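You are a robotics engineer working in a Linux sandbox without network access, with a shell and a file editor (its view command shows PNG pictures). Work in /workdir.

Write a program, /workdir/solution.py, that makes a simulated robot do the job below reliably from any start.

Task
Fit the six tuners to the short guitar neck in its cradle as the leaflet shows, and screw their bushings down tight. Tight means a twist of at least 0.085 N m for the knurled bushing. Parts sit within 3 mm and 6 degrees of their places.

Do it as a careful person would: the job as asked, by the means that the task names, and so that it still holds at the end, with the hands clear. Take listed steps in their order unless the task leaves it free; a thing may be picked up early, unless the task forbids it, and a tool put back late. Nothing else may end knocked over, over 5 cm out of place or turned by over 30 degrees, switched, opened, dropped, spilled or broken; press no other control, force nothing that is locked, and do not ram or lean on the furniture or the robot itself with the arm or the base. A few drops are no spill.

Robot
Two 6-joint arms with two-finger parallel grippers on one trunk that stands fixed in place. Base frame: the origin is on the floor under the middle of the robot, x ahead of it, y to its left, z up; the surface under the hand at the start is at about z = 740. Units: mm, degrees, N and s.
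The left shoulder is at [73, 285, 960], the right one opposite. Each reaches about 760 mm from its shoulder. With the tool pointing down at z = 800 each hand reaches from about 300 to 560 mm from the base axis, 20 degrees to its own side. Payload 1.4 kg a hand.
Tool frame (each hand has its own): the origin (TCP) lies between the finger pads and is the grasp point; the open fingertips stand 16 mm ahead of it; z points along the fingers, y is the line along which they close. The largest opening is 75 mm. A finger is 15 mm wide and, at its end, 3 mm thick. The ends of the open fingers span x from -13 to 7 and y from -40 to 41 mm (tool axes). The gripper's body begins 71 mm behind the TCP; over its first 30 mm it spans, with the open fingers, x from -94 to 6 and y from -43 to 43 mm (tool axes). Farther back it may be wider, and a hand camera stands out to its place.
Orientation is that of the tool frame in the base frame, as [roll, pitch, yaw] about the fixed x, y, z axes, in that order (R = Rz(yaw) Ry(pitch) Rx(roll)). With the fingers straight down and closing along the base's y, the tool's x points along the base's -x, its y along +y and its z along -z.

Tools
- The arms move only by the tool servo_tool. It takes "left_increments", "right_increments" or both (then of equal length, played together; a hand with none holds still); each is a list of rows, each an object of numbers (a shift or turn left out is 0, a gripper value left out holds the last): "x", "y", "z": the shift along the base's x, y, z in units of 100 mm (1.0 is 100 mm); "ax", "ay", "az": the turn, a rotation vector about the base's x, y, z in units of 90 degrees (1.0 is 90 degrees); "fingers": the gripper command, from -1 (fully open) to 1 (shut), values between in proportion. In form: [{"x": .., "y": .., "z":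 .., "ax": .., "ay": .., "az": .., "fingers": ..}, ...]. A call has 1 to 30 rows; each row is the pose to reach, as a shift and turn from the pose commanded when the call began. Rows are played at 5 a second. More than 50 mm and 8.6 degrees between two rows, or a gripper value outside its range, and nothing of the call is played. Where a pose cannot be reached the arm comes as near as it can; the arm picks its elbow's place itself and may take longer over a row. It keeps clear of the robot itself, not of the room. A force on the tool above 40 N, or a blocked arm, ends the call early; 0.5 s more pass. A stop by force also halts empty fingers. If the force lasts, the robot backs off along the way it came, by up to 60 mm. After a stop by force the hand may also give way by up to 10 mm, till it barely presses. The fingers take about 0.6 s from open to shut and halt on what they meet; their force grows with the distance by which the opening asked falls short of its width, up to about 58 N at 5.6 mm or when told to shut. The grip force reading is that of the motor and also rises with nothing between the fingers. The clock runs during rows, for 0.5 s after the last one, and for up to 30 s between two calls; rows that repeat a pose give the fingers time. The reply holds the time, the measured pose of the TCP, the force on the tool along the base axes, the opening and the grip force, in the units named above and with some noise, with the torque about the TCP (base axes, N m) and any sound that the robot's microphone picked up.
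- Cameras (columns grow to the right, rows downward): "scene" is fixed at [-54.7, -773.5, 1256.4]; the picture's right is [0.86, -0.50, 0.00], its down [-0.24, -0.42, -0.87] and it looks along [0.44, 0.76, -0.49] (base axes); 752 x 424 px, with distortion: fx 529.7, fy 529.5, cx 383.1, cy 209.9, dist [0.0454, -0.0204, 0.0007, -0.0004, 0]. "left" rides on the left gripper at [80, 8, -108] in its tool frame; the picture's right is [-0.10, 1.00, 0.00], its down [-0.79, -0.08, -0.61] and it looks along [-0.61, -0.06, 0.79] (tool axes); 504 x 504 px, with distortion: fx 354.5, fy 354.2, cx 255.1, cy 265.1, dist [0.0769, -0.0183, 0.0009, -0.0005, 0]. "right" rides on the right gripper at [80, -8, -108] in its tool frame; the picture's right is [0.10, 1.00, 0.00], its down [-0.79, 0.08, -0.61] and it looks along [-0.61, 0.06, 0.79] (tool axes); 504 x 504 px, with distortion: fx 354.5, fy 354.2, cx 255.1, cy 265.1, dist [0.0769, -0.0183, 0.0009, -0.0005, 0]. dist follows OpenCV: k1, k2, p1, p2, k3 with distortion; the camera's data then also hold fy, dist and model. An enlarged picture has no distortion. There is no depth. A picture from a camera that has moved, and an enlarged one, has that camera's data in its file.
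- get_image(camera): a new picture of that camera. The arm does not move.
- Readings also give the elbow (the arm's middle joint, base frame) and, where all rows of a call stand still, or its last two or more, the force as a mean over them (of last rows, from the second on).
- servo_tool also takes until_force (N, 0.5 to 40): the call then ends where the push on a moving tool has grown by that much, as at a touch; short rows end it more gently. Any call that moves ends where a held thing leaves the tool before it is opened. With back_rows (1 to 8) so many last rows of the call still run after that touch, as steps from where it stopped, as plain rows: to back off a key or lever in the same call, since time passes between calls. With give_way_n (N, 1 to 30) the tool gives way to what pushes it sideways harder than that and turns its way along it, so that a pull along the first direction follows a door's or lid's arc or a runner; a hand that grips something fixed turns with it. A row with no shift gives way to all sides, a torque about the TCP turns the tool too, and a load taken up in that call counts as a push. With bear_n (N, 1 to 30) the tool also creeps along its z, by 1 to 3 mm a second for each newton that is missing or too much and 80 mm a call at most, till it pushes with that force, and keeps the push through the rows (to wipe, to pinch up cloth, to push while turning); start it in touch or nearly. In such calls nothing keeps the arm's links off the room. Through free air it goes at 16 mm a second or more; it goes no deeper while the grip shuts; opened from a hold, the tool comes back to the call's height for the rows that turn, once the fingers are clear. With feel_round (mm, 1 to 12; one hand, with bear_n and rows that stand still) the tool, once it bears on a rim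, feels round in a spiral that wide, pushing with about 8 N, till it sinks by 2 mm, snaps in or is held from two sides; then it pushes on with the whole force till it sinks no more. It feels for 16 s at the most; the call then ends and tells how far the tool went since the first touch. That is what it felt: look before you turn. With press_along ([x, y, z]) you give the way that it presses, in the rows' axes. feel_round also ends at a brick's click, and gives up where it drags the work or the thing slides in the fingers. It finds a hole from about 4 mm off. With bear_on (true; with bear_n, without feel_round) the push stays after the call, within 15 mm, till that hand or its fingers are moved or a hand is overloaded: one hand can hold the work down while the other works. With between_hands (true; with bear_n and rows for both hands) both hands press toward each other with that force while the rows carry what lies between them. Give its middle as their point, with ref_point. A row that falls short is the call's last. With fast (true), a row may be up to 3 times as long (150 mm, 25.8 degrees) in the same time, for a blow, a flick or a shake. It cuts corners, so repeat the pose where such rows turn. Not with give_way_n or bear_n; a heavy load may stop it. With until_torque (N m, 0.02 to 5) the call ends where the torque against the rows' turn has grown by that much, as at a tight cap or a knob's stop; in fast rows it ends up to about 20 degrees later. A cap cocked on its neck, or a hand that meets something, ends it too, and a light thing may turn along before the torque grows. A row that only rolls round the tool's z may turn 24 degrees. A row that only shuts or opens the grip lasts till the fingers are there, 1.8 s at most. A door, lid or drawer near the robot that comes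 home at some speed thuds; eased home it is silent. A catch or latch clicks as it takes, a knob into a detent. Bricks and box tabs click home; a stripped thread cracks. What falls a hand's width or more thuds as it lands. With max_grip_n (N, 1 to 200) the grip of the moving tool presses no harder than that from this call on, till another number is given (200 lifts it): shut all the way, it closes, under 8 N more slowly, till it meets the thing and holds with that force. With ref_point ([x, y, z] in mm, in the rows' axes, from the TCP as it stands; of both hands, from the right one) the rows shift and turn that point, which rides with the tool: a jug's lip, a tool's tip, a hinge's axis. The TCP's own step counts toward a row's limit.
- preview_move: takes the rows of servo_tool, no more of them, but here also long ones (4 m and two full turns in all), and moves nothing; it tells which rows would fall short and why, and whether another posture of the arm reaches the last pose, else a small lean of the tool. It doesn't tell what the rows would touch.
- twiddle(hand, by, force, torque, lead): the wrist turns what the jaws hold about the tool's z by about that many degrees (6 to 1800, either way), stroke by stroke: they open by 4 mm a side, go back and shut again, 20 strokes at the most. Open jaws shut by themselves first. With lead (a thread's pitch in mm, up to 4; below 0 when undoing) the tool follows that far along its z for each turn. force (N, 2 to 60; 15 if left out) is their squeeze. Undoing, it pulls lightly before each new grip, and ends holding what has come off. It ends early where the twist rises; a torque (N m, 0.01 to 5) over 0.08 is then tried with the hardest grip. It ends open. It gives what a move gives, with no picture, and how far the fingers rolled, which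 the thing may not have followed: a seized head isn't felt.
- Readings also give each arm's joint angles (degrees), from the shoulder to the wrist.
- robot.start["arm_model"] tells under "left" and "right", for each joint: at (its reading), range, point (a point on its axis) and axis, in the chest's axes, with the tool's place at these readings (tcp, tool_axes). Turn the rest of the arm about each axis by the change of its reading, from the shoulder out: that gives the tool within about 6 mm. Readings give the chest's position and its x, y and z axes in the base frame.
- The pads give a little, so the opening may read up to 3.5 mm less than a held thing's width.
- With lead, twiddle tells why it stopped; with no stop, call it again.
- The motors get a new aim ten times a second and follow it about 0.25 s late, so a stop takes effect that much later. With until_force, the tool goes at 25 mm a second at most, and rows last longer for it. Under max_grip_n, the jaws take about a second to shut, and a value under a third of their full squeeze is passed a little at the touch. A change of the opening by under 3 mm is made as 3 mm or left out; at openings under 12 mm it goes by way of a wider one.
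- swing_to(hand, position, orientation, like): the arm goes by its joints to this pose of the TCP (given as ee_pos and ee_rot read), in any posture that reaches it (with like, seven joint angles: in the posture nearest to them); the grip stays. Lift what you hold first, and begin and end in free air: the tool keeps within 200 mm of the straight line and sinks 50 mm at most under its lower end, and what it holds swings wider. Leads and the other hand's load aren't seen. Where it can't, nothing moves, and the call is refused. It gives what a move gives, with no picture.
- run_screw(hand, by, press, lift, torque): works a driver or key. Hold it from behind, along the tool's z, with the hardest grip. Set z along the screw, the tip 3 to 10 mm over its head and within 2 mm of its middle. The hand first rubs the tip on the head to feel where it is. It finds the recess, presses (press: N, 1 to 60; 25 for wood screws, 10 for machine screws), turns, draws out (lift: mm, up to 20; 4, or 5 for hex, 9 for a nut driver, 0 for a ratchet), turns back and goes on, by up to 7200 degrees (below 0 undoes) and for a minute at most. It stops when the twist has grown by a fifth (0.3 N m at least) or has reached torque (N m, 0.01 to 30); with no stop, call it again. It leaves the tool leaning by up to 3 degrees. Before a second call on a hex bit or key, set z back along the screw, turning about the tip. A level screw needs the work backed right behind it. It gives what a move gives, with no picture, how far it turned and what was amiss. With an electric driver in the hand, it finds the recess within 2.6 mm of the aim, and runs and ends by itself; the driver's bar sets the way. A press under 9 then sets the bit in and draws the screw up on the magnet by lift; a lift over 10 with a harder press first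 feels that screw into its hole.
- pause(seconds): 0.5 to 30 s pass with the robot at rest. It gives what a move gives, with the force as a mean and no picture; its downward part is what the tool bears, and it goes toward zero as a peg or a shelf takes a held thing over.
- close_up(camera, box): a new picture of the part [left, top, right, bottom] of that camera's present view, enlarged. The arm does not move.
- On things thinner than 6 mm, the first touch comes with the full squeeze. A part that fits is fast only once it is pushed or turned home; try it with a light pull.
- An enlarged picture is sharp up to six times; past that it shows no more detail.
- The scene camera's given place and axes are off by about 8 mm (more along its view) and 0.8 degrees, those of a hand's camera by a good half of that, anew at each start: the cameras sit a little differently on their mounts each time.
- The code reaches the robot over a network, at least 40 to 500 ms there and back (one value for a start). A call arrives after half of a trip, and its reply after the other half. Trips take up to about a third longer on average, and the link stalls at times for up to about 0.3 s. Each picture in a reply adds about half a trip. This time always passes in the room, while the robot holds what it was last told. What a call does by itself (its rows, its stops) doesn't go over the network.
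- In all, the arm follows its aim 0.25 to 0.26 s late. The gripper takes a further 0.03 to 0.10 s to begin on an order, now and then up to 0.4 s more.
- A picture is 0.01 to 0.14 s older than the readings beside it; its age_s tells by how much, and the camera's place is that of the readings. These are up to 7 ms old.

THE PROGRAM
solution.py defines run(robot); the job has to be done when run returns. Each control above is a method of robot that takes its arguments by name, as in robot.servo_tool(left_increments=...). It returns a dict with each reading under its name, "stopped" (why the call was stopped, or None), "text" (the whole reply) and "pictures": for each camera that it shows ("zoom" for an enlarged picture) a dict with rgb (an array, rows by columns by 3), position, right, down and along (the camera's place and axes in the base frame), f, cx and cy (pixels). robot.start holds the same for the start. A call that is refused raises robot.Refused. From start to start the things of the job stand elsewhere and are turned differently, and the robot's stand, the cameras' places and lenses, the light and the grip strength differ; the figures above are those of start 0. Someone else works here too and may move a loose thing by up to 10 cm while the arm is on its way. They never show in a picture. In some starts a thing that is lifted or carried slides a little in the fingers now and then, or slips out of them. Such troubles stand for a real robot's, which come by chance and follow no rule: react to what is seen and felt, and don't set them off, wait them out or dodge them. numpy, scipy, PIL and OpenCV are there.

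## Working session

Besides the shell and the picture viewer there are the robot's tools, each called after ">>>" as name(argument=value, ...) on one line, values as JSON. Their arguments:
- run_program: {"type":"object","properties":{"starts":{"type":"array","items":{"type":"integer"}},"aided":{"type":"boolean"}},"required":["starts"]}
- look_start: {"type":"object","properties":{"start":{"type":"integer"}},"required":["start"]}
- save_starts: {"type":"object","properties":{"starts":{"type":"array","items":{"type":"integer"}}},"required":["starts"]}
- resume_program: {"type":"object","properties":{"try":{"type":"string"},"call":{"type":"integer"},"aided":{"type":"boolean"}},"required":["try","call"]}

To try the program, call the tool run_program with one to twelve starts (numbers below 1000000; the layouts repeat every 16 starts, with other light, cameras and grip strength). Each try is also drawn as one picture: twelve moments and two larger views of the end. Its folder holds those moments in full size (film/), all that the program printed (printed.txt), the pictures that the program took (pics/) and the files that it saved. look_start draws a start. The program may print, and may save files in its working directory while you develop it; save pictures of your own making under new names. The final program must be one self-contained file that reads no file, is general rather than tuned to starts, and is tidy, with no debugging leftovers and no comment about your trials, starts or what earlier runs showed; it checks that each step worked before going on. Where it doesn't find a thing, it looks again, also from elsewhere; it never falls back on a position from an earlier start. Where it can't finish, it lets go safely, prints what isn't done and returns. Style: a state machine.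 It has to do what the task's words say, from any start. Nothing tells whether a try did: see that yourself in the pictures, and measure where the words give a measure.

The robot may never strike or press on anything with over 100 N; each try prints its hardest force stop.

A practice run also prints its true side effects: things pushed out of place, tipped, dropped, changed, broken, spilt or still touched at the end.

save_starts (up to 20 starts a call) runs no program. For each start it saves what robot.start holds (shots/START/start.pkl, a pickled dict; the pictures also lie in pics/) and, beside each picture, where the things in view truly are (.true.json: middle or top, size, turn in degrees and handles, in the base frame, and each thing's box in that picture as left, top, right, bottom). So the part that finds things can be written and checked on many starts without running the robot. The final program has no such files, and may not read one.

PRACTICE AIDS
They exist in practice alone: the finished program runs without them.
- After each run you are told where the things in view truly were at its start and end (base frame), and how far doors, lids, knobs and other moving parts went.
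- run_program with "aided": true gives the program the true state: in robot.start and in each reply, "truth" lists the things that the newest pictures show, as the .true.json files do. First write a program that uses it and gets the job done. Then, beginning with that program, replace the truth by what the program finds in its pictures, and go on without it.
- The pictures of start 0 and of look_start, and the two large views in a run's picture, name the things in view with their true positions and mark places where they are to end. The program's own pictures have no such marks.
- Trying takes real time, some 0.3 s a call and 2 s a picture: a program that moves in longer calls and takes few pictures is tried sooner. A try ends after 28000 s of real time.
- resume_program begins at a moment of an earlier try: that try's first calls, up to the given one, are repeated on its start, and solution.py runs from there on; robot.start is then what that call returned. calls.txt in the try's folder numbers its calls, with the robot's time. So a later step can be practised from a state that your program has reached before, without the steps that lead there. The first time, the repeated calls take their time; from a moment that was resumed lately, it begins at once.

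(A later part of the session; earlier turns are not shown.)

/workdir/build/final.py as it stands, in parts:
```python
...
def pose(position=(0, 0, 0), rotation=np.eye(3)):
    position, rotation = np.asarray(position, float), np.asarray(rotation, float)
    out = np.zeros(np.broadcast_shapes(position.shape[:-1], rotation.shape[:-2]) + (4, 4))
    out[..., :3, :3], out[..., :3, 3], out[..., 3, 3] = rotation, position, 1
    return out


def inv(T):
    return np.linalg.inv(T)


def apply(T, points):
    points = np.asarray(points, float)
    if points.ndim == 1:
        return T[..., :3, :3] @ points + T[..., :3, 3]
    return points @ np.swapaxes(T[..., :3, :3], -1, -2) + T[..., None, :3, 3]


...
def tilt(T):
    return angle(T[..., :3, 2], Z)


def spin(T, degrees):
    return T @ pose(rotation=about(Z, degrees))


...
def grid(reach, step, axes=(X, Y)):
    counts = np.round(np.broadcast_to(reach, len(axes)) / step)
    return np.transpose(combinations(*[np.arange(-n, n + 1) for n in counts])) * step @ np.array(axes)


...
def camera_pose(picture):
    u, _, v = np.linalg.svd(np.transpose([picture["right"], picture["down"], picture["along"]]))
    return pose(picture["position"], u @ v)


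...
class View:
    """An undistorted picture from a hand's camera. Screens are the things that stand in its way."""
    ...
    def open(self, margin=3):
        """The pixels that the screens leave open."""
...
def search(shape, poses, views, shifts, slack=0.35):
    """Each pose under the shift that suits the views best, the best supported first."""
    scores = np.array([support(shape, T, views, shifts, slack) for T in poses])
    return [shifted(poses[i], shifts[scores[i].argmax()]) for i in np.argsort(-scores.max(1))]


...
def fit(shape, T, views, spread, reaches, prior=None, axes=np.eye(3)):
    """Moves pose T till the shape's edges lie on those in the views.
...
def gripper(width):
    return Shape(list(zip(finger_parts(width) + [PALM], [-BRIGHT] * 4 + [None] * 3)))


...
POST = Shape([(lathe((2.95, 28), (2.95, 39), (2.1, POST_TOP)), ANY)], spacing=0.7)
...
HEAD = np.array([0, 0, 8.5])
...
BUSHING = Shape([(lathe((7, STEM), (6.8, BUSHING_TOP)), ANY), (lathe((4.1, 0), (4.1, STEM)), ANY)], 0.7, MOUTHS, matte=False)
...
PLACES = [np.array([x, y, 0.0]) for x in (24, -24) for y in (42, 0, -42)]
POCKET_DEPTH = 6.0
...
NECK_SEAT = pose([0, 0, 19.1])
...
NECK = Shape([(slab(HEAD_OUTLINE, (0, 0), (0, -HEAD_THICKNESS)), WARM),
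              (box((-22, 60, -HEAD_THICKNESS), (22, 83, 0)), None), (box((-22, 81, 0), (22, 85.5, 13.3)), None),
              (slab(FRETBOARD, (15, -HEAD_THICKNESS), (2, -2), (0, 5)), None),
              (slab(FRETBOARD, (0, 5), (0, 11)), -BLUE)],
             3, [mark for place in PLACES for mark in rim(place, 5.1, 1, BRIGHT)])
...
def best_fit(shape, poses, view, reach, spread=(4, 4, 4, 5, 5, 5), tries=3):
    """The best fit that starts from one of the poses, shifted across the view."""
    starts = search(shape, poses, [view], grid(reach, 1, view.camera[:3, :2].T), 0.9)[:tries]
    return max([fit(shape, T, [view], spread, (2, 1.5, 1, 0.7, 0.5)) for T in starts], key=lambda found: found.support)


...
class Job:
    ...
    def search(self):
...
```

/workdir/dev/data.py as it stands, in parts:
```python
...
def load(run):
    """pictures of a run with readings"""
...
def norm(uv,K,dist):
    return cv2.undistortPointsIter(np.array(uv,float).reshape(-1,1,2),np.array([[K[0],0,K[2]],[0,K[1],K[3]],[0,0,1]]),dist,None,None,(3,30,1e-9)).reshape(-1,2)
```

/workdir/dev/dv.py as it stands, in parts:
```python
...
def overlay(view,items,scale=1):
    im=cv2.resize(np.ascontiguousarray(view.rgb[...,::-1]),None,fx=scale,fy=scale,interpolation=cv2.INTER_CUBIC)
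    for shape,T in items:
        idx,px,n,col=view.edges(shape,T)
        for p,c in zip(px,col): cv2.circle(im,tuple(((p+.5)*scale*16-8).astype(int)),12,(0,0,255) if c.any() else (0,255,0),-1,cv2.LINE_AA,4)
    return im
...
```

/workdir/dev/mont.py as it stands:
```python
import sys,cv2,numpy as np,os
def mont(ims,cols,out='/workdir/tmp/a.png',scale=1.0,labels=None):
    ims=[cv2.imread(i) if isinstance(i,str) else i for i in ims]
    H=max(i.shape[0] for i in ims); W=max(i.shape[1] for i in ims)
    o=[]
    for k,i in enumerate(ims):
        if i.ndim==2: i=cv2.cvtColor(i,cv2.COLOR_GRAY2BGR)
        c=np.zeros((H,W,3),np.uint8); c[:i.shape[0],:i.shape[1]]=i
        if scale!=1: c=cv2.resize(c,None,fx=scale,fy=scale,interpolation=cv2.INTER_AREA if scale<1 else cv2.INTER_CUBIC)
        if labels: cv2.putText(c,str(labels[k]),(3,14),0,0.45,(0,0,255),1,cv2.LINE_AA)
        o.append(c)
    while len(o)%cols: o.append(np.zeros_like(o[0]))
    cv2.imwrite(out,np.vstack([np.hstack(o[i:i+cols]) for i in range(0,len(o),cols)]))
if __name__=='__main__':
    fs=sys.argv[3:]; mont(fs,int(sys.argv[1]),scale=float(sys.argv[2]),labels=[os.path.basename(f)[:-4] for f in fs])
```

```bash
cd /workdir; cat > dev/pm.py <<'E'
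"""python3 pm.py run n,n,.. : montage of a final run's pictures -> tmp/a.png"""
import sys,cv2,numpy as np
ims=[]
for n in sys.argv[2].split(','):
    im=cv2.resize(cv2.imread('/workdir/runs/%s/pics/%03d_zoom.png'%(sys.argv[1],int(n))),(504,504)); cv2.putText(im,n,(5,18),0,.6,(0,255,255),2); ims.append(im)
c=min(len(ims),4 if len(ims)>6 else 3 if len(ims)!=4 else 2); ims+=[ims[0]*0]*(-len(ims)%c)
out=np.vstack([np.hstack(ims[i:i+c]) for i in range(0,len(ims),c)])
if c>2: out=cv2.resize(out,None,fx=1280/out.shape[1],fy=1280/out.shape[1],interpolation=cv2.INTER_AREA)
cv2.imwrite('/workdir/tmp/a.png',out)
E
python3 dev/pm.py 066_start317 313,594,596,612,898,1174; sed -n 99,255p src/3_vision.py
```

```text
class View:
    """An undistorted picture from a hand's camera. Screens are the things that stand in its way."""

    def __init__(self, picture, arm):
        self.rgb = picture["rgb"]
        self.f, self.centre = picture["f"], np.array([picture["cx"], picture["cy"]])
        self.size = np.array(self.rgb.shape[1::-1])
        self.image = cv2.GaussianBlur(np.sqrt(self.rgb.astype(np.float32)), (0, 0), 0.8)
        self.arm, self.q, self.slack, self.width, self.tool = arm, arm.q, arm.slack, arm.width, arm.tool()
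        self.camera = self.tool @ arm.mount()
        self.eye = self.camera[:3, 3]
        self.screens = [Thing(gripper(round(self.width * 2) / 2), self.tool)]

    def past(self, things):
        """The same view, with those things as further screens that reach into it."""
        view = copy(self)
        outlines = [self.project(apply(thing.pose, thing.shape.corners)) for thing in things]
        view.screens = self.screens + [thing for thing, pixels in zip(things, outlines)
                                       if (pixels.max(0) > 0).all() and (pixels.min(0) < self.size).all()]
        return view

    def open(self, margin=3):
        """The pixels that the screens leave open."""
        mask = np.zeros(self.rgb.shape[:2], np.uint8)
        for thing in self.screens:
            for solid in thing.shape.solids:
                corners = apply(thing.pose, solid[:, None] + margin * box((-1, -1, -1), (1, 1, 1))).reshape(-1, 3)
                cv2.fillConvexPoly(mask, cv2.convexHull(np.int32(np.clip(self.project(corners), -3e4, 3e4))), 1)
        return mask == 0

    def project(self, points):
        c = (points - self.eye) @ self.camera[:3, :3]
        return self.centre + self.f * c[..., :2] / np.maximum(c[..., 2:], 1)

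    def rays(self, pixels):
        flat = (pixels - self.centre) / self.f
        return unit(np.concatenate([flat, np.ones_like(flat[..., :1])], -1) @ self.camera[:3, :3].T)

    def at_height(self, pixels, z):
        rays = self.rays(pixels)
        return self.eye + rays * (z - self.eye[2]) / np.minimum(rays[..., 2:], -1e-3)

    def scale(self, point):
        """Pixels per millimetre at a point."""
        return self.f / np.maximum((point - self.eye) @ self.camera[:3, 2], 1)

    def shows(self, points, grown=0.8):
        pixels = self.project(points)
        seen = ((pixels > 4) & (pixels < self.size - 4)).all(-1)
        for thing in self.screens:
            back = inv(thing.pose)
            seen[seen] = ~thing.shape.hides(apply(back, points[seen]), apply(back, self.eye), grown)
        return seen

    def buries(self, points):
        """Which of the points lie deep inside a screen."""
        return np.any([thing.shape.depth(apply(inv(thing.pose), points)) > 3 for thing in self.screens], axis=0)

    def edges(self, shape, T):
        """The visible edge samples of a shape: indices, pixels, normals and the colour step along them."""
        eye = apply(inv(T), self.eye)
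        sight = unit(eye - shape.point)
        f1, f2 = (shape.n1 * sight).sum(1), (shape.n2 * sight).sum(1)
        outline = (f1 > 0) != (f2 > 0)
        index = np.flatnonzero(outline | shape.sharp & (f1 > 0.1) & (f2 > 0.1))
        index = index[~shape.hides(shape.point[index], eye)]
        index = index[self.shows(apply(T, shape.point[index]))]
        point, n1, n2, outline = shape.point[index], shape.n1[index], shape.n2[index], outline[index, None]
        pixels = self.project(apply(T, point))
        normal = unit(self.project(apply(T, point + 0.1 * shape.along[index])) - pixels)[:, ::-1] * [1, -1]
        outward = self.project(apply(T, point + 0.1 * np.where(outline, n1 + n2, n2 - n1))) - pixels
        normal *= np.where((normal * outward).sum(1) < 0, -1, 1)[:, None]
        rise = (n2 - n1) @ T[2, :3]
        shading = np.sign(rise) * (np.abs(rise) > 0.5) * shape.colour[index].any(1) * shape.matte
        return index, pixels, normal, np.where(outline, -shape.colour[index], np.outer(shading, BRIGHT))

    def sample(self, pixels):
        pixels = pixels.astype(np.float32)
        return cv2.remap(self.image, pixels[..., 0], pixels[..., 1], cv2.INTER_LINEAR, borderMode=cv2.BORDER_REPLICATE)

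    def seek(self, pixels, normal, colour, reach):
        """The offset along each normal at which the expected colour step is found, and its strength."""
        step = max(reach / 12, 0.5)
        half = max(1, round(1.2 / step))
        count = np.ceil(reach / step) + half + 1
        t = np.arange(-count, count + 1) * step
        line = pixels[:, None] + t[:, None] * normal[:, None]
        along = normal[:, None, ::-1] * [1, -1]
        profile = sum(self.sample(line + k * along) for k in (-2, 0, 2)) / 3
        power, t = step_strength(profile[:, 2 * half:] - profile[:, :-2 * half], colour), t[half + 1:-half - 1]
        a, b, c = power[:, :-2], power[:, 1:-1], power[:, 2:]
        merit = np.where((b >= a) & (b >= c), b * np.exp(-(t / reach) ** 2), 0)
        pick = np.arange(len(pixels)), merit.argmax(1)
        offset = t[pick[1]] + step / 2 * (a - c)[pick] / np.minimum((a - 2 * b + c)[pick], -1e-6)
        return offset, np.where(merit[pick] > 0, b[pick], 0)

    def support(self, shape, T, shifts, slack):
        """For each shift of a pose, how much of the shape's edges the picture bears out, and of how much."""
        index, pixels, normal, colour = self.edges(shape, T)
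        if len(index) == 0:
            return np.zeros(len(shifts)), 0.0
        middle = apply(T, shape.point[index].mean(0))
        spots = pixels[:, None] + (self.project(middle + shifts) - self.project(middle))
        across = normal[:, None] * max(slack * self.scale(middle), 1.0)
        power = step_strength(self.sample(spots + across) - self.sample(spots - across), colour)
        weight = shape.weight[index] * np.where(colour.any(1), 1, 0.6)
        return weight @ np.tanh(power / 0.8), weight.sum()


def step_strength(change, colour):
    return np.where(colour.any(1)[:, None], np.einsum("nsc,nc->ns", change, colour), length(change) - 0.2)


def support(shape, T, views, shifts=np.zeros((1, 3)), slack=0.35):
    """The share of a shape's edges that the views bear out, for each shift of its pose."""
    found, sought = zip(*[view.support(shape, T, shifts, slack) for view in views])
    return np.sum(found, axis=0) / (sum(sought) + 5)


def search(shape, poses, views, shifts, slack=0.35):
    """Each pose under the shift that suits the views best, the best supported first."""
    scores = np.array([support(shape, T, views, shifts, slack) for T in poses])
    return [shifted(poses[i], shifts[scores[i].argmax()]) for i in np.argsort(-scores.max(1))]


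Fit = namedtuple("Fit", "pose support certainty")


def fit(shape, T, views, spread, reaches, prior=None, axes=np.eye(3)):
    """Moves pose T till the shape's edges lie on those in the views.

    spread tells how far it may lie from the prior, as shifts along and turns about the given axes;
    reaches are the widths within which the edges are sought, round by round."""
    prior = T if prior is None else prior
    stiffness = np.kron(np.eye(2), axes.T) / np.reshape(spread, (6, 1))
    stiffness = stiffness.T @ stiffness
    for reach in reaches:
        slopes, misses, trust = [np.zeros((0, 6))], [np.zeros(0)], [np.zeros(0)]
        for view in views:
            index, pixels, normal, colour = view.edges(shape, T)
            if len(index):
                scale = view.scale(T[:3, 3])
                offset, strength = view.seek(pixels, normal, colour, max(reach * scale, 1.2))
                moves = view.project(apply(nudged(T, 0.01 * np.eye(6)), shape.point[index])) - pixels
                slopes.append((moves * normal).sum(2).T / 0.01 / scale)
                misses.append(offset / scale)
                trust.append(np.clip(strength / 0.8, 0, 1) ** 2 * shape.weight[index] * np.where(colour.any(1), 1, 0.4))
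        J, miss, trust = np.vstack(slopes), np.concatenate(misses), np.concatenate(trust)
        step = np.zeros(6)
        for _ in range(4):
            w = trust / (reach ** 2 + 9 * (miss - J @ step) ** 2)
            certainty = J.T * w @ J
            step = np.linalg.solve(certainty + stiffness, J.T * w @ miss + stiffness @ gap(T, prior))
        T = nudged(T, step)
    return Fit(T, support(shape, T, views)[0], certainty)
```

View /workdir/tmp/a.png

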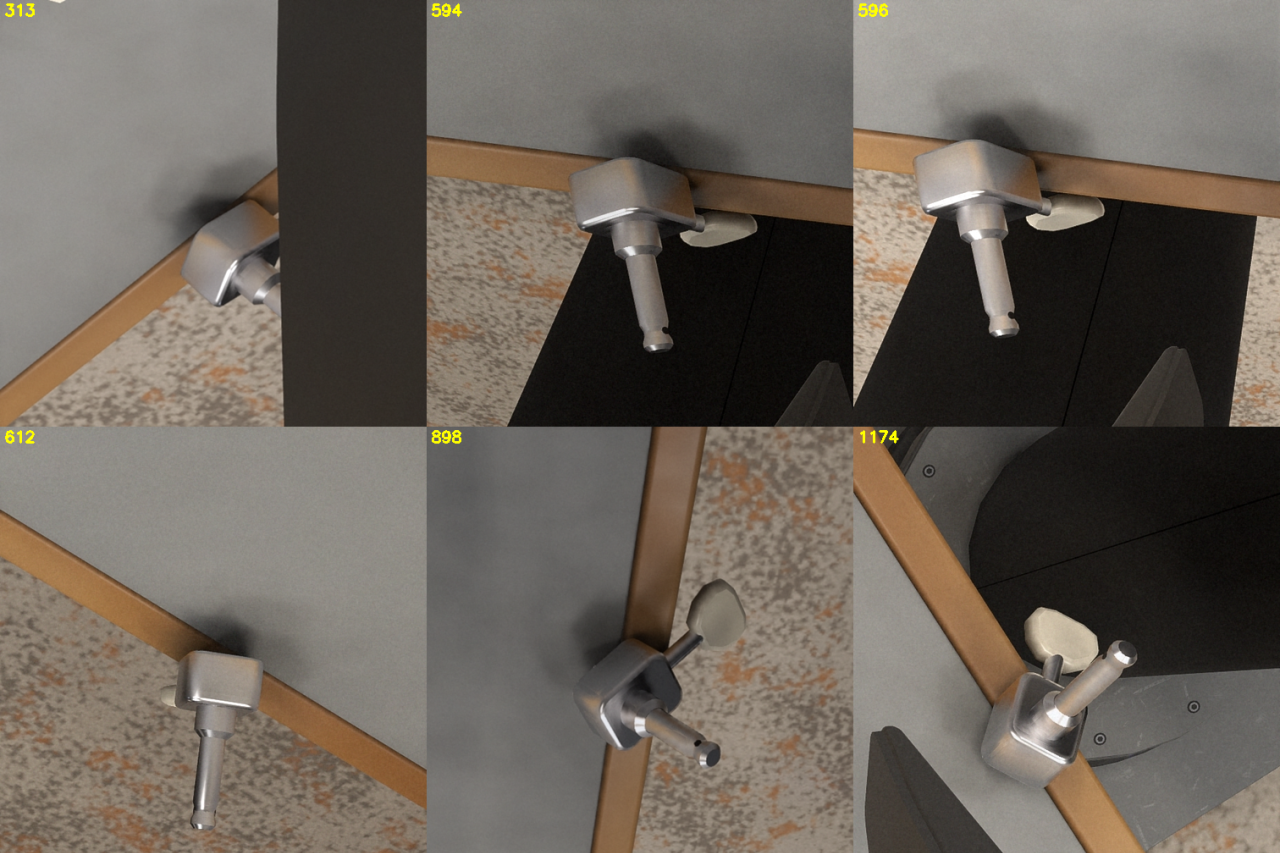

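```bash
cd /workdir; sed -n 136,200p src/5_motion.py; python3 - <<'E'
import json,glob,numpy as np
calls=[l.split() for l in open('/workdir/runs/066_start317/calls.txt')]
for f in sorted(glob.glob('/workdir/runs/066_start317/pics/*_zoom.json'),key=lambda s:int(s.split('/')[-1].split('_')[0])):
    n=int(f.split('/')[-1].split('_')[0])
    if 225<n<315:
        d=json.load(open(f)); p=np.array(d['position']); a=np.array(d['along'])
        print(n,p.round(),a.round(2),round(d['f']))
E
```

```text
    def travel(self, T, relief, opening=None):
        """Goes to T: slowly out of close quarters and into them, and quickly in between."""
        openings = self.width, opening or self.width
        exits = [list(self.exits(end, relief, self.body(width))) for end, width in zip((self.tool_at(self.q), T), openings)]
        for out, back in sorted(product(*exits), key=lambda ways: len(ways[0]) + len(ways[1])):
            corners = out[-1], back[-1]
            if self.roomy(relief, self.tool_at(between(self.side, corners, (20, 6))), self.body(*openings)).all():
                if len(out) > 1:
                    self.follow(out[1:], hold=0)
                path = [*between(self.side, corners, (60, 13)), back[-1], *back[::-1]]
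                self.follow(path, 5 if path[-1][2] < 45 else 1 + (len(back) > 1), opening=opening, fast=True)
                return
        raise Trouble(f"there is no clear way for the {self.side} arm")

    def take_charge(self):
        """Makes the commanded pose a known one."""
        T = forward(self.side, self.q)
        self.call("swing_to", hand=self.side, position=T[:3, 3].tolist(),
                  orientation=Rotation.from_matrix(T[:3, :3]).as_euler("xyz", degrees=True).tolist())
        self.aim = inverse(self.side, T)

    def eyes(self, tools):
        return apply(tools, self.mount()[:3, 3])

    def viewpoints(self, point, rotations, distances):
        """Tool poses from which the camera sees a point just clear of the fingertips."""
        spots = apply(self.mount(), np.outer(distances, SIGHT))
        return pose(point - np.einsum("nij,nj->ni", rotations, spots), rotations)

    def vantage(self, point, distance, relief, unlike=()):
        """The cost and tool pose of the best view of a point, from other directions than the given eyes."""
        yaw, lean, stretch = combinations(range(-180, 180, 15), range(-30, 46, 15), (0.8, 1, 1.25, 1.55))
        tools = self.viewpoints(point, hand(yaw, lean), distance * stretch)
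        eyes = self.eyes(tools)
        cost = ((angle(eyes - point, Z) - 15) / 20) ** 2 + 12 * np.log(stretch) ** 2 + self.journey(tools)
        for eye in unlike:
            cost += np.maximum(45 - angle(eyes - point, eye - point), 0) / 5
        cost[(self.margin(tools) < 3) | relief.hides(point, eyes, 10)] = np.inf
        best = np.argsort(cost)[:150]
        cost = np.where(self.room(relief, tools[best], self.body(OPEN), 10) > 15, cost[best], np.inf)
        return cost.min(), tools[best[cost.argmin()]]

    def journey(self, tools):
        """Roughly how long it takes to get to each tool pose, in units of two seconds."""
        q = self.joints(tools)
        straightening = np.abs(70 / np.maximum(q[..., 2], 15) - 70 / self.q[2])
        return np.maximum(np.abs((q - self.q) / [90, 90, 90, 120, 120, 160]).max(-1), straightening)

    def look(self, point=None, size=None):
        """A picture of everything in view, or an enlarged one of the given size round a point."""
        side = self.lens["rgb"].shape[1]
        middle, half = np.full(2, side / 2), side / 2
        if point is not None:
            c = apply(inv(self.tool() @ self.mount()), point)
            flat = c[:2] / c[2]
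            half = np.clip(self.lens["f"] * size / c[2] / 2, side / 12, side / 2)
            middle = self.lens["f"] * flat * (1 + self.lens["dist"][0] * flat @ flat) + [self.lens["cx"], self.lens["cy"]]
        corner, width = np.clip(np.rint(middle - half), 0, side - round(2 * half)), round(2 * half)
        reply = self.robot.close_up(camera=self.side, box=[int(v) for v in (*corner, *(corner + width))])
        picture = reply["pictures"]["zoom"]
        self.note_pose(camera_pose(picture) @ inv(self.given_mount))
        return View(picture, self)


227 [ 323. -128.  902.] [ 0.38 -0.41 -0.83] 1045
230 [ 324. -127.  884.] [ 0.38 -0.41 -0.83] 951
235 [ 324. -127.  950.] [ 0.37 -0.42 -0.83] 882
237 [323. -75. 944.] [ 0.54  0.11 -0.83] 606
239 [325. -77. 924.] [ 0.54  0.1  -0.83] 574
241 [324. -74. 915.] [ 0.54  0.1  -0.84] 560
248 [324. -76. 952.] [ 0.54  0.1  -0.84] 623
252 [ 429. -274.  930.] [ 0.62 -0.13 -0.78] 366
253 [ 429. -274.  930.] [ 0.62 -0.13 -0.78] 728
254 [ 429. -274.  930.] [ 0.62 -0.13 -0.78] 858
255 [ 429. -274.  930.] [ 0.62 -0.13 -0.78] 1226
256 [ 430. -274.  930.] [ 0.62 -0.13 -0.78] 941
258 [ 426. -275.  894.] [ 0.62 -0.1  -0.78] 1044
261 [ 426. -275.  876.] [ 0.62 -0.1  -0.78] 950
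267 [ 428. -276.  943.] [ 0.62 -0.11 -0.78] 874
269 [311. -31. 935.] [ 0.64  0.08 -0.76] 597
271 [313. -32. 915.] [ 0.63  0.08 -0.77] 567
273 [314. -31. 907.] [ 0.63  0.08 -0.77] 554
280 [311. -32. 943.] [ 0.63  0.08 -0.77] 614
283 [ 509. -287.  877.] [ 0.72  0.49 -0.5 ] 366
284 [ 509. -287.  877.] [ 0.72  0.49 -0.5 ] 651
285 [ 509. -287.  877.] [ 0.71  0.49 -0.5 ] 1081
289 [ 552. -328.  820.] [ 0.98  0.18 -0.06] 366
290 [ 552. -328.  820.] [ 0.98  0.18 -0.06] 917
292 [ 575. -328.  784.] [ 0.98  0.2  -0.02] 1020
295 [ 587. -328.  768.] [ 0.98  0.19 -0.01] 946
300 [ 586. -327.  834.] [ 0.98  0.19 -0.02] 891
306 [ 474. -121.  991.] [-0.44  0.45 -0.78] 479
308 [ 545. -238. 1042.] [-0.44  0.46 -0.77] 366
309 [ 545. -238. 1042.] [-0.44  0.46 -0.77] 1793
310 [ 545. -238. 1043.] [-0.44  0.46 -0.77] 1704
312 [ 545. -238. 1043.] [-0.44  0.46 -0.77] 1264
313 [ 545. -238. 1043.] [-0.44  0.46 -0.77] 2137
314 [ 545. -238. 1043.] [-0.44  0.46 -0.77] 1808
```

```bash
cd /workdir; sed -n 298,307p runs/066_start317/calls.txt; grep -l "left the tool" runs/*/log.txt runs/*/printed.txt 2>/dev/null | head -20; grep -h "left the tool" runs/*/printed.txt | cut -c1-110; python3 dev/pm.py 066_start317 300,306,308; cat dev/harness.py | head -60
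```

```text
298 486.4 s close_up
299 488.5 s close_up
300 492.9 s servo_tool
301 492.9 s close_up
302 493.6 s close_up
303 495.4 s close_up
304 497.4 s close_up
305 499.4 s close_up
306 505.7 s servo_tool
307 505.8 s close_up
runs/046_start4/log.txt
runs/054_start22/log.txt
runs/058_start102/log.txt
runs/059_start138/log.txt
runs/061_start209/log.txt
runs/025_start0/printed.txt
runs/046_start4/printed.txt
runs/054_start22/printed.txt
runs/058_start102/printed.txt
runs/059_start138/printed.txt
runs/061_start209/printed.txt
runs/066_start317/printed.txt
   50 servo_tool stopped stopped in row 11 (right hand): the held thing left the tool; the commanded pose is n
Trouble in FETCH: the right arm was stopped: stopped in row 5 (right hand): the held thing left the tool; the 
Trouble in LAY_NECK: the left arm was stopped: stopped in row 6 (left hand): the held thing left the tool; the
Trouble in CARRY: the left arm was stopped: stopped in row 5 (left hand): the held thing left the tool; the co
Trouble in CARRY: the right arm was stopped: stopped in row 1 (right hand): the held thing left the tool; the 
Trouble in CARRY: the right arm was stopped: stopped in row 4 (right hand): the held thing left the tool; the 
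Trouble in CARRY: the right arm was stopped: stopped in row 5 (right hand): the held thing left the tool; the 
Trouble in CARRY: the right arm was stopped: stopped in row 18 (right hand): the held thing left the tool; the
"""runs the built program with logging; STOP=callable(job,state) ends early; resumes from pickles"""
from dv import *
import traceback,io,glob,builtins
LOG=None; VIEWS=[]; SPY=None
def log(*a):
    LOG.write(' '.join(str(x) for x in a)+'\n'); LOG.flush()
def short(t): return '%s%s y%d t%d'%(t['name'].split()[-1][:4],[int(c) for c in t['centre']],t.get('yaw',0),t.get('tilt',0))
def near(p,n=1):
    T=[t for t in SPY.truth if 'centre' in t and any(k in t['name'] for k in('sealed','knurled','guitar neck'))]
    return ' '.join(short(t) for t in sorted(T,key=lambda t:length(np.subtract(t['centre'],p)))[:n])
def P(T): return '%s t%.1f b%.0f'%(T[:3,3].round(1),tilt(T),bearing(T[:3,0]))
def wrap(cls,name,after=None,before=None):
    f=getattr(cls,name)
    def g(*a,**k):
        b=before(*a,**k) if before else None
        r=f(*a,**k)
        if after: after(r,b,*a,**k)
        return r
    setattr(cls,name,g)
NAMES={id(getattr(F,n)):n for n in 'TUNER BUSHING CRADLE NECK BOARD POST LEAFLET'.split()}
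class Pick(pickle.Pickler):
    def persistent_id(s,o):
        if isinstance(o,Spy): return 'robot'
        return GLOBALS.get(id(o))
class Unpick(pickle.Unpickler):
    def persistent_load(s,k): return SPY if k=='robot' else eval(k,vars(F))
GLOBALS={id(eval(k,vars(F))):k for k in [n for n,v in vars(F).items() if isinstance(v,(Shape,Kind,Grip))]+['%s.grips[%d]'%(k,i) for k in('TUNERS','BUSHINGS') for i in range(len(getattr(F,k).grips))]}
def install():
    def say(*a):
        log('PRINT',*a); builtins.print(*a); e=sys.exc_info()[1]
        if e is not None and not isinstance(e,Trouble): log(traceback.format_exc())
    F.print=say
    import dv; dv.print=log
    def looked(v,b,arm,point=None,size=None):
        v.n=len(VIEWS); v.rec=dict(pack(v),call=SPY.n,truth=[t for t in SPY.truth if 'centre' in t],point=point,size=size,fits=[]); v.rec.pop('png'); v.rec['pic']=SPY.npic; VIEWS.append(v.rec)
        cv2.imwrite('v%04d.jpg'%v.n,v.rgb[...,::-1],[cv2.IMWRITE_JPEG_QUALITY,95])
    wrap(Arm,'look',looked)
    def fitted(r,b,shape,T,views,*a,**k):
        for v in views: v.rec['fits'].append((NAMES.get(id(shape)),r.pose,r.support,[(GLOBALS.get(id(t.shape)),t.pose.copy()) for t in v.screens[1:]]))
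    wrap(F,'fit',fitted)
    last=lambda:'v%d '%(len(VIEWS)-1)+' '.join('%s%.2f'%(k[0],max(f[2] for f in VIEWS[-1]['fits'] if f[0]==k)) for k in dict.fromkeys(f[0] for f in VIEWS[-1]['fits']) if k)
    wrap(Scene,'examine',lambda r,b,s,arm,p:log('  examine',p.round(),last(),'->',(s.parts[-1].kind.name+' '+P(s.parts[-1].pose)+' | '+near(s.parts[-1].middle)) if len(s.dismissed)==b else 'nothing'),lambda s,*a:len(s.dismissed))
    wrap(Scene,'take_stock',lambda r,b,s,arm,*a:log('  stock v%d'%r.n,arm.side,'parts',len(s.parts),'dropped',[p.middle.round() for p in b if p not in s.parts]),lambda s,*a:list(s.parts))
    wrap(Scene,'sight',lambda r,b,s,p,arm:log('  sight',r,last(),P(p.pose),'moved',gap(b,p.pose)[:3].round(1),'|',near(p.middle)),lambda s,p,arm:p.pose)
    wrap(Scene,'track',lambda r,b,s,t,v,*a,**k:(not r or v.rec['size']) and log('  track',NAMES[id(t.shape)],r,last(),P(t.pose),'moved',gap(b,t.pose).round(1)),lambda s,t,*a,**k:t.pose)
    wrap(Scene,'track_fretboard',lambda r,b,s,v:log('  fretboard',r,last(),P(s.neck.pose),'moved',gap(b,s.neck.pose).round(1),'|',near(s.neck.middle if 0 else apply(s.neck.pose,[0,217,0]))),lambda s,v:s.neck.pose)
    wrap(Scene,'local',lambda r,b,s,t,v:log('    local',last(),gap(t.pose,r@t.pose).round(1)))
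    wrap(Scene,'check_tuner',lambda r,b,s,p,v:log('  check_tuner',r,gap(s.pocket(b),p.pose).round(1),'|',near(p.middle)),lambda s,p,v:p.place)
    wrap(Scene,'check_bushing',lambda r,b,s,p,v:log('  check_bushing',r if r is None else round(r,2),last(),P(p.pose),'|',near(p.middle)))
    wrap(Scene,'find_large_things',lambda r,b,s,v:log('  large',[t and P(t.pose) for t in(s.neck,s.board,s.leaflet)]))
    wrap(Job,'study_hold',lambda r,b,j,v,*a:log('  hold',last(),'w%.1f'%j.hold.arm.width,'offset',j.hold.offset[:3,3].round(1),'change',gap(b,j.hold.offset).round(1),'at',P(j.hold.thing.pose),'|',near(j.hold.thing.middle)),lambda j,*a:j.hold.offset)
    wrap(Job,'sink',lambda r,b,j,m,d,u:log('  sink',d,r,'lag',gap(raised(m,-d)@inv(j.hold.offset),j.hold.arm.tool())[:3].round(1),'F',j.hold.arm.force,'before %.1f'%u),lambda j,*a:j.hold.arm.force[2])
    wrap(Job,'take',lambda r,b,j,c,*a:log('  took w%.1f'%c.arm.width,SPY.stamp()),lambda j,c,*a:log('  take cost %.1f'%c.cost,c.arm.side,'w',c.grip.width,P(c.tool),'q',c.arm.joints(c.tool).round()))
    wrap(Route,'destination',lambda r,b,s,h:log('  destination',P(r),'q',h.arm.joints(r@inv(h.offset)).round()))
    wrap(Arm,'grip',lambda r,b,a,o,**k:VERBOSE and log('    grip',o,'w%.1f'%a.width,'err',gap(a.goal,a.tool())[:3].round(1),'F',a.force))
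    wrap(Arm,'follow',lambda r,b,a,p,*x,**k:k.get('free',True) or log('    turn',r,'q6 %.0f lag %.2f'%(a.q[5],(a.aim-a.q)[5]),'err',gap(a.goal,a.tool())[:3].round(1),'F',a.force))
    for nm in('line','creep'): wrap(Arm,nm,lambda r,b,a,T,*x,nm=nm,**k:VERBOSE>1 and log('      ',nm,r,'by',gap(b,T)[:3].round(1),'err',gap(T,a.tool()).round(1),'F',a.force),lambda a,*x,**k:a.tool())
    wrap(F,'strokes',lambda r,b,*a:log('  strokes',r[0].side,len(r[1])*5,'lean %.0f'%(180-tilt(r[1][0])),'q3min %.0f'%r[0].joints(r[1])[:,2].min()))
VERBOSE=0
def main(robot,stop=None,resume=None,hook=None):
```

View /workdir/tmp/a.png

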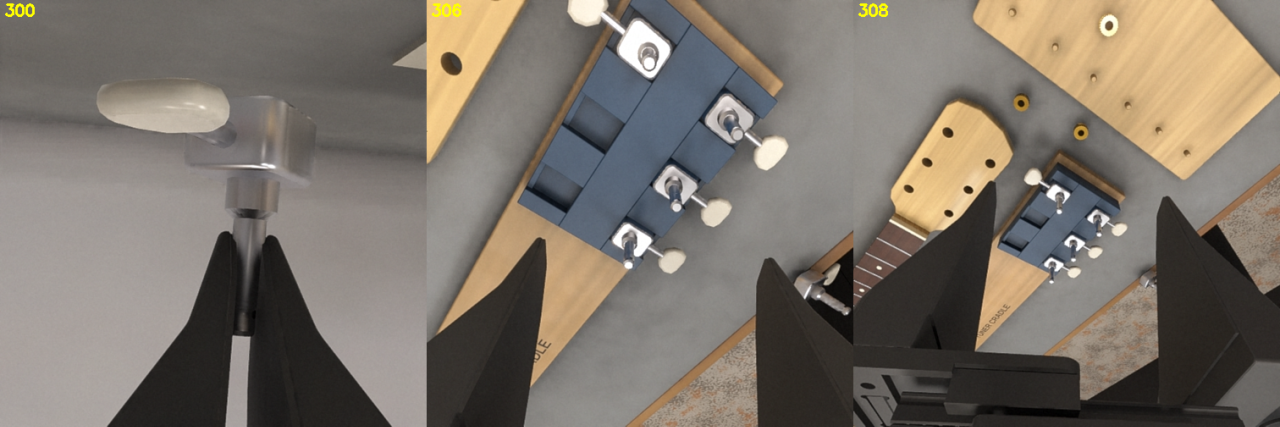

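```bash
cd /workdir; cat > dev/seq.py <<'E'
"""python3 seq.py run : stations of a final run (groups of pictures from about the same place)"""
import json,glob,sys,numpy as np
groups=[]
for f in sorted(glob.glob('/workdir/runs/%s/pics/*_zoom.json'%sys.argv[1]),key=lambda s:int(s.split('/')[-1].split('_')[0])):
    n=int(f.split('/')[-1].split('_')[0]); d=json.load(open(f)); p=np.array(d['position']); a=np.array(d['along'])
    if groups and np.linalg.norm(groups[-1][1][:2]-p[:2])<15 and a@groups[-1][2]>0.99: groups[-1][0].append(n)
    else: groups.append(([n],p,a))
for ns,p,a in groups:
    if len(ns)>=int(sys.argv[2]): print(ns[0],ns[-1],len(ns),p.round(),a.round(2), ns if len(sys.argv)>3 else '')
E
python3 dev/seq.py 066_start313 12; python3 dev/seq.py 066_start312 12
```

```text
221 519 122 [220.  40. 900.] [ 0.86  0.04 -0.5 ] 
684 714 14 [ 389.  -28. 1037.] [ 0.14 -0.09 -0.99] 
873 1161 122 [322.  34. 984.] [ 0.05 -0.42 -0.91] 
296 458 66 [269.  72. 889.] [ 0.87  0.11 -0.48] 
```

```bash
cd /workdir; python3 dev/seq.py 066_start313 100 x | cut -c1-400; python3 dev/pm.py 066_start313 223,225,232,875,877,884
```

```text
221 519 122 [220.  40. 900.] [ 0.86  0.04 -0.5 ] [221, 224, 226, 229, 231, 233, 236, 239, 241, 244, 246, 248, 251, 253, 256, 259, 261, 263, 266, 268, 271, 274, 276, 278, 281, 283, 285, 289, 291, 293, 296, 298, 300, 303, 305, 308, 311, 313, 315, 318, 321, 323, 326, 328, 331, 333, 335, 338, 340, 342, 346, 348, 350, 353, 355, 357, 360, 362, 364, 368, 370, 372, 375, 377, 379, 382, 384, 386, 390, 392, 
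873 1161 122 [322.  34. 984.] [ 0.05 -0.42 -0.91] [873, 875, 877, 880, 882, 884, 887, 889, 891, 894, 896, 898, 901, 903, 905, 908, 911, 913, 916, 918, 920, 923, 925, 927, 930, 932, 934, 937, 939, 941, 944, 946, 948, 951, 953, 955, 958, 960, 963, 966, 969, 971, 973, 975, 978, 980, 982, 985, 987, 989, 992, 994, 996, 999, 1001, 1003, 1006, 1008, 1010, 1013, 1015, 1017, 1021, 1023, 1025, 1028, 1030, 1[ WARN:0@0.028] global loadsave.cpp:275 findDecoder imread_('/workdir/runs/066_start313/pics/223_zoom.png'): can't open/read file: check file path/integrity
Traceback (most recent call last):
  File "/workdir/dev/pm.py", line 5, in <module>
    im=cv2.resize(cv2.imread('/workdir/runs/%s/pics/%03d_zoom.png'%(sys.argv[1],int(n))),(504,504)); cv2.putText(im,n,(5,18),0,.6,(0,255,255),2); ims.append(im)
cv2.error: OpenCV(4.12.0) /io/opencv/modules/imgproc/src/resize.cpp:4208: error: (-215:Assertion failed) !ssize.empty() in function 'resize'
```

View /workdir/tmp/a.png

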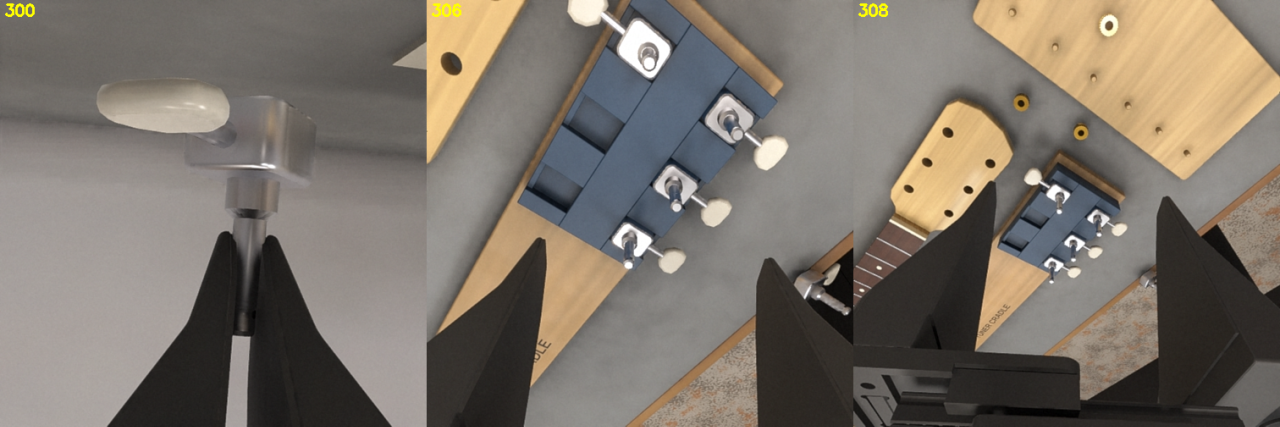

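```bash
cd /workdir; python3 dev/pm.py 066_start313 226,229,236,244,251,259,877,880,887,894,901,908
```

```text
(no output)
```

View /workdir/tmp/a.png

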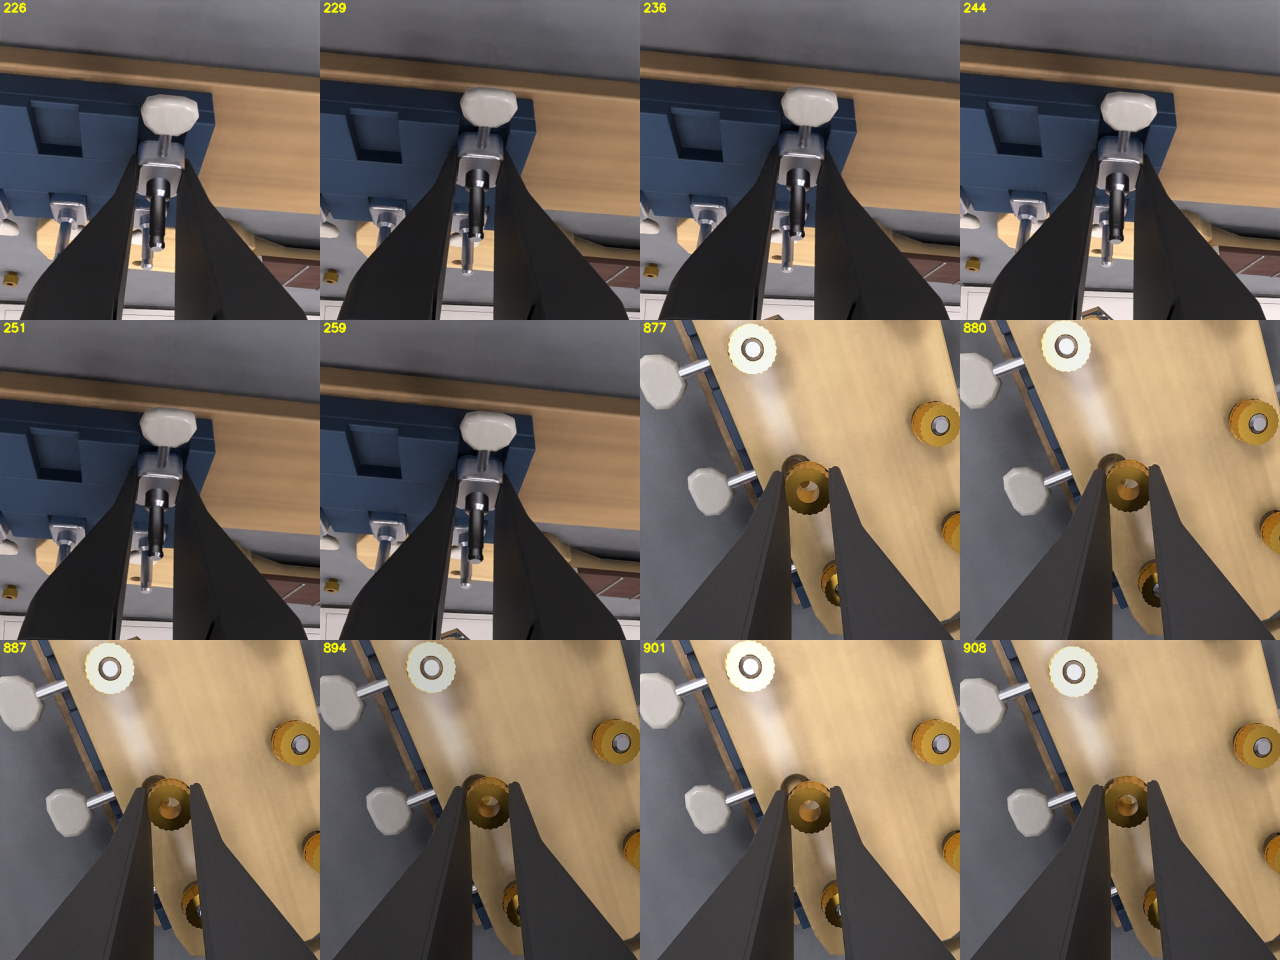

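```bash
cd /workdir; cat dev/dv.py | head -70; sed -n 60,138p src/2_arm.py
```

```text
"""dev helpers around the built program"""
import sys,time,pickle,os,cv2,numpy as np
sys.path[:0]=['/workdir/build','/workdir/dev']
import final as F
from final import *
np.set_printoptions(precision=2,suppress=True,linewidth=200)
class Spy:
    """wraps the robot: counts calls, keeps the truth, prints stops"""
    def __init__(s,robot): s.r=robot; s.start=robot.start; s.Refused=robot.Refused; s.n=0; s.truth=robot.start.get('truth',[]); s.known={}; s.last=robot.start; s.t0=time.time(); s.npic=0
    def __getattr__(s,name):
        def f(**kw):
            r=getattr(s.r,name)(**kw); s.n+=1
            if 'clock' in r: s.last=r
            if r['pictures']: s.truth=r.get('truth',[]); s.npic+=1
            head=r['text'].split('clock')[0].strip()
            if 'clock' in r and (r['stopped'] or head): print('   [%d] %s stopped=%s | %s'%(s.n,name,r['stopped'],head[:250]))
            for l in r['text'].split('\n'):
                if 'sound' in l or ('out of reach' in l and l not in head): print('   [%d]'%s.n,l[:250])
            return r
        return f
    def stamp(s): return '[%d t=%.0f real=%.0f pics=%d]'%(s.n,s.last['clock'],time.time()-s.t0,s.npic)
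def overlay(view,items,scale=1):
    im=cv2.resize(np.ascontiguousarray(view.rgb[...,::-1]),None,fx=scale,fy=scale,interpolation=cv2.INTER_CUBIC)
    for shape,T in items:
        idx,px,n,col=view.edges(shape,T)
        for p,c in zip(px,col): cv2.circle(im,tuple(((p+.5)*scale*16-8).astype(int)),12,(0,0,255) if c.any() else (0,255,0),-1,cv2.LINE_AA,4)
    return im
def pack(v,**kw):
    return dict(png=cv2.imencode('.png',v.rgb)[1],f=v.f,cx=v.centre[0],cy=v.centre[1],side=v.arm.side,q=v.q,slack=v.slack,width=v.width,errors=v.arm.errors.copy(),mount=v.arm.given_mount,**kw)
class FakeArm(ArmModel):
    def __init__(s,d): s.side=d['side']; s.errors=d['errors']; s.given_mount=d['mount']; s.q=d['q']; s.slack=d['slack']; s.width=d['width']
def unpack(d,errors=None,run=None):
    a=FakeArm(d)
    if run: a.lens=dict(rgb=cv2.imread(run+'/pics/000_%s.png'%a.side)[...,::-1])
    if errors is not None: a.errors=errors
    v=View(dict(d,rgb=cv2.imdecode(d['png'],1)),a); v.d=d; return v
from mont import mont
    links = (origins[..., 1:4, :] + origins[..., 2:5, :]) / 2
    wrist_and_hand = origins[..., 4:, :] + np.array([[20], [80]]) * tool[..., None, :3, 2]
    weights = np.triu(np.ones((6, 5)), -1) * np.array([1.4, 1.0, 0.45, 0.4, 0.6]) * 9.81e-3
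    levers = weights @ np.concatenate([links, wrist_and_hand], -2) - weights.sum(1)[:, None] * origins
    return (np.cross(levers, -Z) * axes).sum(-1)


def joint_step(origins, axes, tool, shift):
    """The turns of the joints that would shift the tool, were its motion linear in them."""
    motion = np.concatenate([np.cross(axes, tool[..., None, :3, 3] - origins), 1000 * axes], -1)
    damped = motion @ np.swapaxes(motion, -1, -2) + 100 * np.eye(6)
    return np.degrees(np.linalg.solve(damped, motion[..., :3] @ shift[:, None])[..., 0])


def camera_pose(picture):
    u, _, v = np.linalg.svd(np.transpose([picture["right"], picture["down"], picture["along"]]))
    return pose(picture["position"], u @ v)


class ArmModel:
    """One arm's readings, and the errors that lie between them and where the tool really is."""

    def __init__(self, side, start):
        self.side = side
        self.errors, self.slack = np.zeros(len(ERROR_SPREAD)), np.zeros(6)
        self.given_mount = inv(self.read_pose(start)) @ camera_pose(start["pictures"][side])
        self.q = inverse(side, self.read_pose(start))
        self.note(start)

    def read_pose(self, reply):
        rotation = Rotation.from_euler("xyz", reply[self.side + "_ee_rot"], degrees=True)
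        return pose(reply[self.side + "_ee_pos"], rotation.as_matrix())

    def note(self, reply):
        self.note_pose(self.read_pose(reply))
        self.width = reply[self.side + "_gripper_width"]
        self.force = np.array(reply.get(self.side + "_mean force", reply[self.side + "_wrist_force"]))

    def note_pose(self, T):
        q = inverse(self.side, T)
        self.slack = np.clip(self.slack + (q - self.q) / 0.15, -1, 1)
        self.q = q

    def real(self, q):
        """The angles at which the joints really stand for readings q."""
        links = chain(self.side, q)
        return q + self.errors[:6] + (SAG + self.errors[6:12]) * gravity(*links) + joint_step(*links, self.errors[12:15])

    def stand(self):
        return pose(ARM_BASE[self.side], turn(self.errors[15:18])) @ pose(-ARM_BASE[self.side])

    def tool_at(self, q, slack=0):
        return self.stand() @ forward(self.side, self.real(q) - BACKLASH * slack)

    def tool(self):
        return self.tool_at(self.q, self.slack)

    def mount(self):
        return nudged(self.given_mount, self.errors[18:])

    def joints(self, T):
        """The joint readings at which the tool really has the given poses, or comes nearest to them.

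        The elbow's error grows in inverse proportion to its bend, which makes a quadratic equation for the bend."""
        real = inverse(self.side, inv(self.stand()) @ T)
        q = inverse(self.side, shifted(inv(self.stand()) @ T, -self.errors[12:15])) - self.errors[:6]
        for _ in range(2):
            error = self.real(q) - q
            half, pull = (real[..., 2:3] - STRAIGHT) / 2, error[..., 2:3] * (q[..., 2:3] - STRAIGHT)
            bend = np.sqrt(np.maximum(half ** 2, pull)) + np.sqrt(np.maximum(half ** 2 - pull, 0))
            q = real - error + (bend + error[..., 2:3] - 2 * half) * FOLDING
        return q

    def margin(self, T):
        """How far the joints stay from their limits at the given poses; below zero where out of reach."""
        q = self.joints(T)
        q = np.array([q, self.real(q)])
        short = length((self.stand() @ forward(self.side, q[1]) - T)[..., :3, 3])
        return np.minimum(np.minimum(q - JOINT_LOW, JOINT_HIGH - q).min((0, -1)), np.where(short > 1.5, -short, np.inf))
```

```bash
cd /workdir/dev; cat > raw.py <<'E'
from dv import *
import json
def mount_of(side):
    s=1 if side=='left' else -1
    u,_,v=np.linalg.svd(np.transpose([[-0.1*s,1,0],[-0.79,-0.08*s,-0.61],[-0.61,-0.06*s,0.79]])); return pose([80,8*s,-108],u@v)
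class A:
    def __init__(s,T,M,w): s.T,s.M,s.width,s.q,s.slack=T,M,w,0,0
    def tool(s): return s.T
    def mount(s): return s.M
def rawview(run,n,side,width,M=None):
    p='/workdir/runs/%s/pics/%03d_zoom'%(run,n); d=json.load(open(p+'.json')); d['rgb']=cv2.imread(p+'.png')[...,::-1]
    C=camera_pose(d); M0=mount_of(side) if M is None else M
    v=View(d,A(C@inv(M0),M0,width))
    if M is None:
        v.screens=[]; sh=gripper(width)
        rough=search(sh,[v.tool],[v],grid(9,0.75,v.camera[:3,:2].T),0.75)[0]
        f=fit(sh,rough,[v],(6,6,1,1,1,1),(3,2,1,1,.5,.5)); M=inv(f.pose)@C; v=View(d,A(f.pose,M,width)); v.fs=f.support
    v.M=M
    return v
E
cat > r1.py <<'E'
from raw import *
run='066_start313'; ims=[]
for n in (875,877,880,894):
    v=rawview(run,n,'left',13); print(n,'fingers',v.fs,v.tool[:3,3],tilt(v.tool))
    T0=pose([368,-6,789.7]); 
    rough=search(NECK,spin(T0,(-2,0,2)),[v],grid(25,1),1)[0]
    nf=fit(NECK,rough,[v],(6,6,8,3,3,2),(3,2,1,.7,.5)); print(' neck',nf.support,nf.pose[:3,3],tilt(nf.pose))
    B0=pose(apply(v.tool,[0,0,12])-HEAD)
    bf=best_fit(BUSHING,[B0],v,8,(3,3,3,6,6,1)); print(' bush',bf.support,apply(inv(nf.pose),bf.pose[:3,3]),tilt(bf.pose),'in tool',apply(inv(v.tool),bf.pose[:3,3]))
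    post=nf.pose@pose(PLACES[3]-(NECK_SEAT[2,3]+POCKET_DEPTH)*Z)
    v.screens=[]; ims.append(overlay(v,[(NECK,nf.pose),(BUSHING,bf.pose),(POST,post)],1.25))
cv2.imwrite('../tmp/a.png',np.vstack([np.hstack(ims[:2]),np.hstack(ims[2:])]))
E
python3 r1.py
```

```text
875 fingers 0.6811666874736014 [328.4  -19.48 845.92] 159.77098352172482
 neck 0.5484933300378174 [356.84 -22.31 794.39] 3.4019249468502077
 bush 0.8547529430625032 [-23.99   2.55  31.66] 3.5297033928494033 in tool [-1.87 -2.02 20.85]
877 fingers 0.6768311416424204 [328.15 -19.44 838.32] 159.90772869130348
 neck 0.38653072744887146 [356.82 -16.38 794.93] 1.4504380523256748
 bush 0.854431096672236 [-25.17  -1.66  22.36] 3.7385213425909267 in tool [-1.87 -1.9  20.74]
880 fingers 0.6613664649241026 [329.51 -21.41 831.94] 159.7481023192678
 neck 0.405687784615677 [356.33 -17.12 793.37] 0.5948586045271153
 bush 0.8448269566414751 [-22.88  -2.29  18.44] 3.161890894403984 in tool [-1.51 -1.97 20.44]
894 fingers 0.6229532624433757 [328.54 -19.59 831.46] 158.74822012810083
 neck 0.3573052835466287 [356.73 -14.84 793.59] 0.4870169317595655
 bush 0.8439631416604452 [-23.94  -3.18  17.41] 3.8431447065585083 in tool [-1.96 -1.94 20.68]
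```

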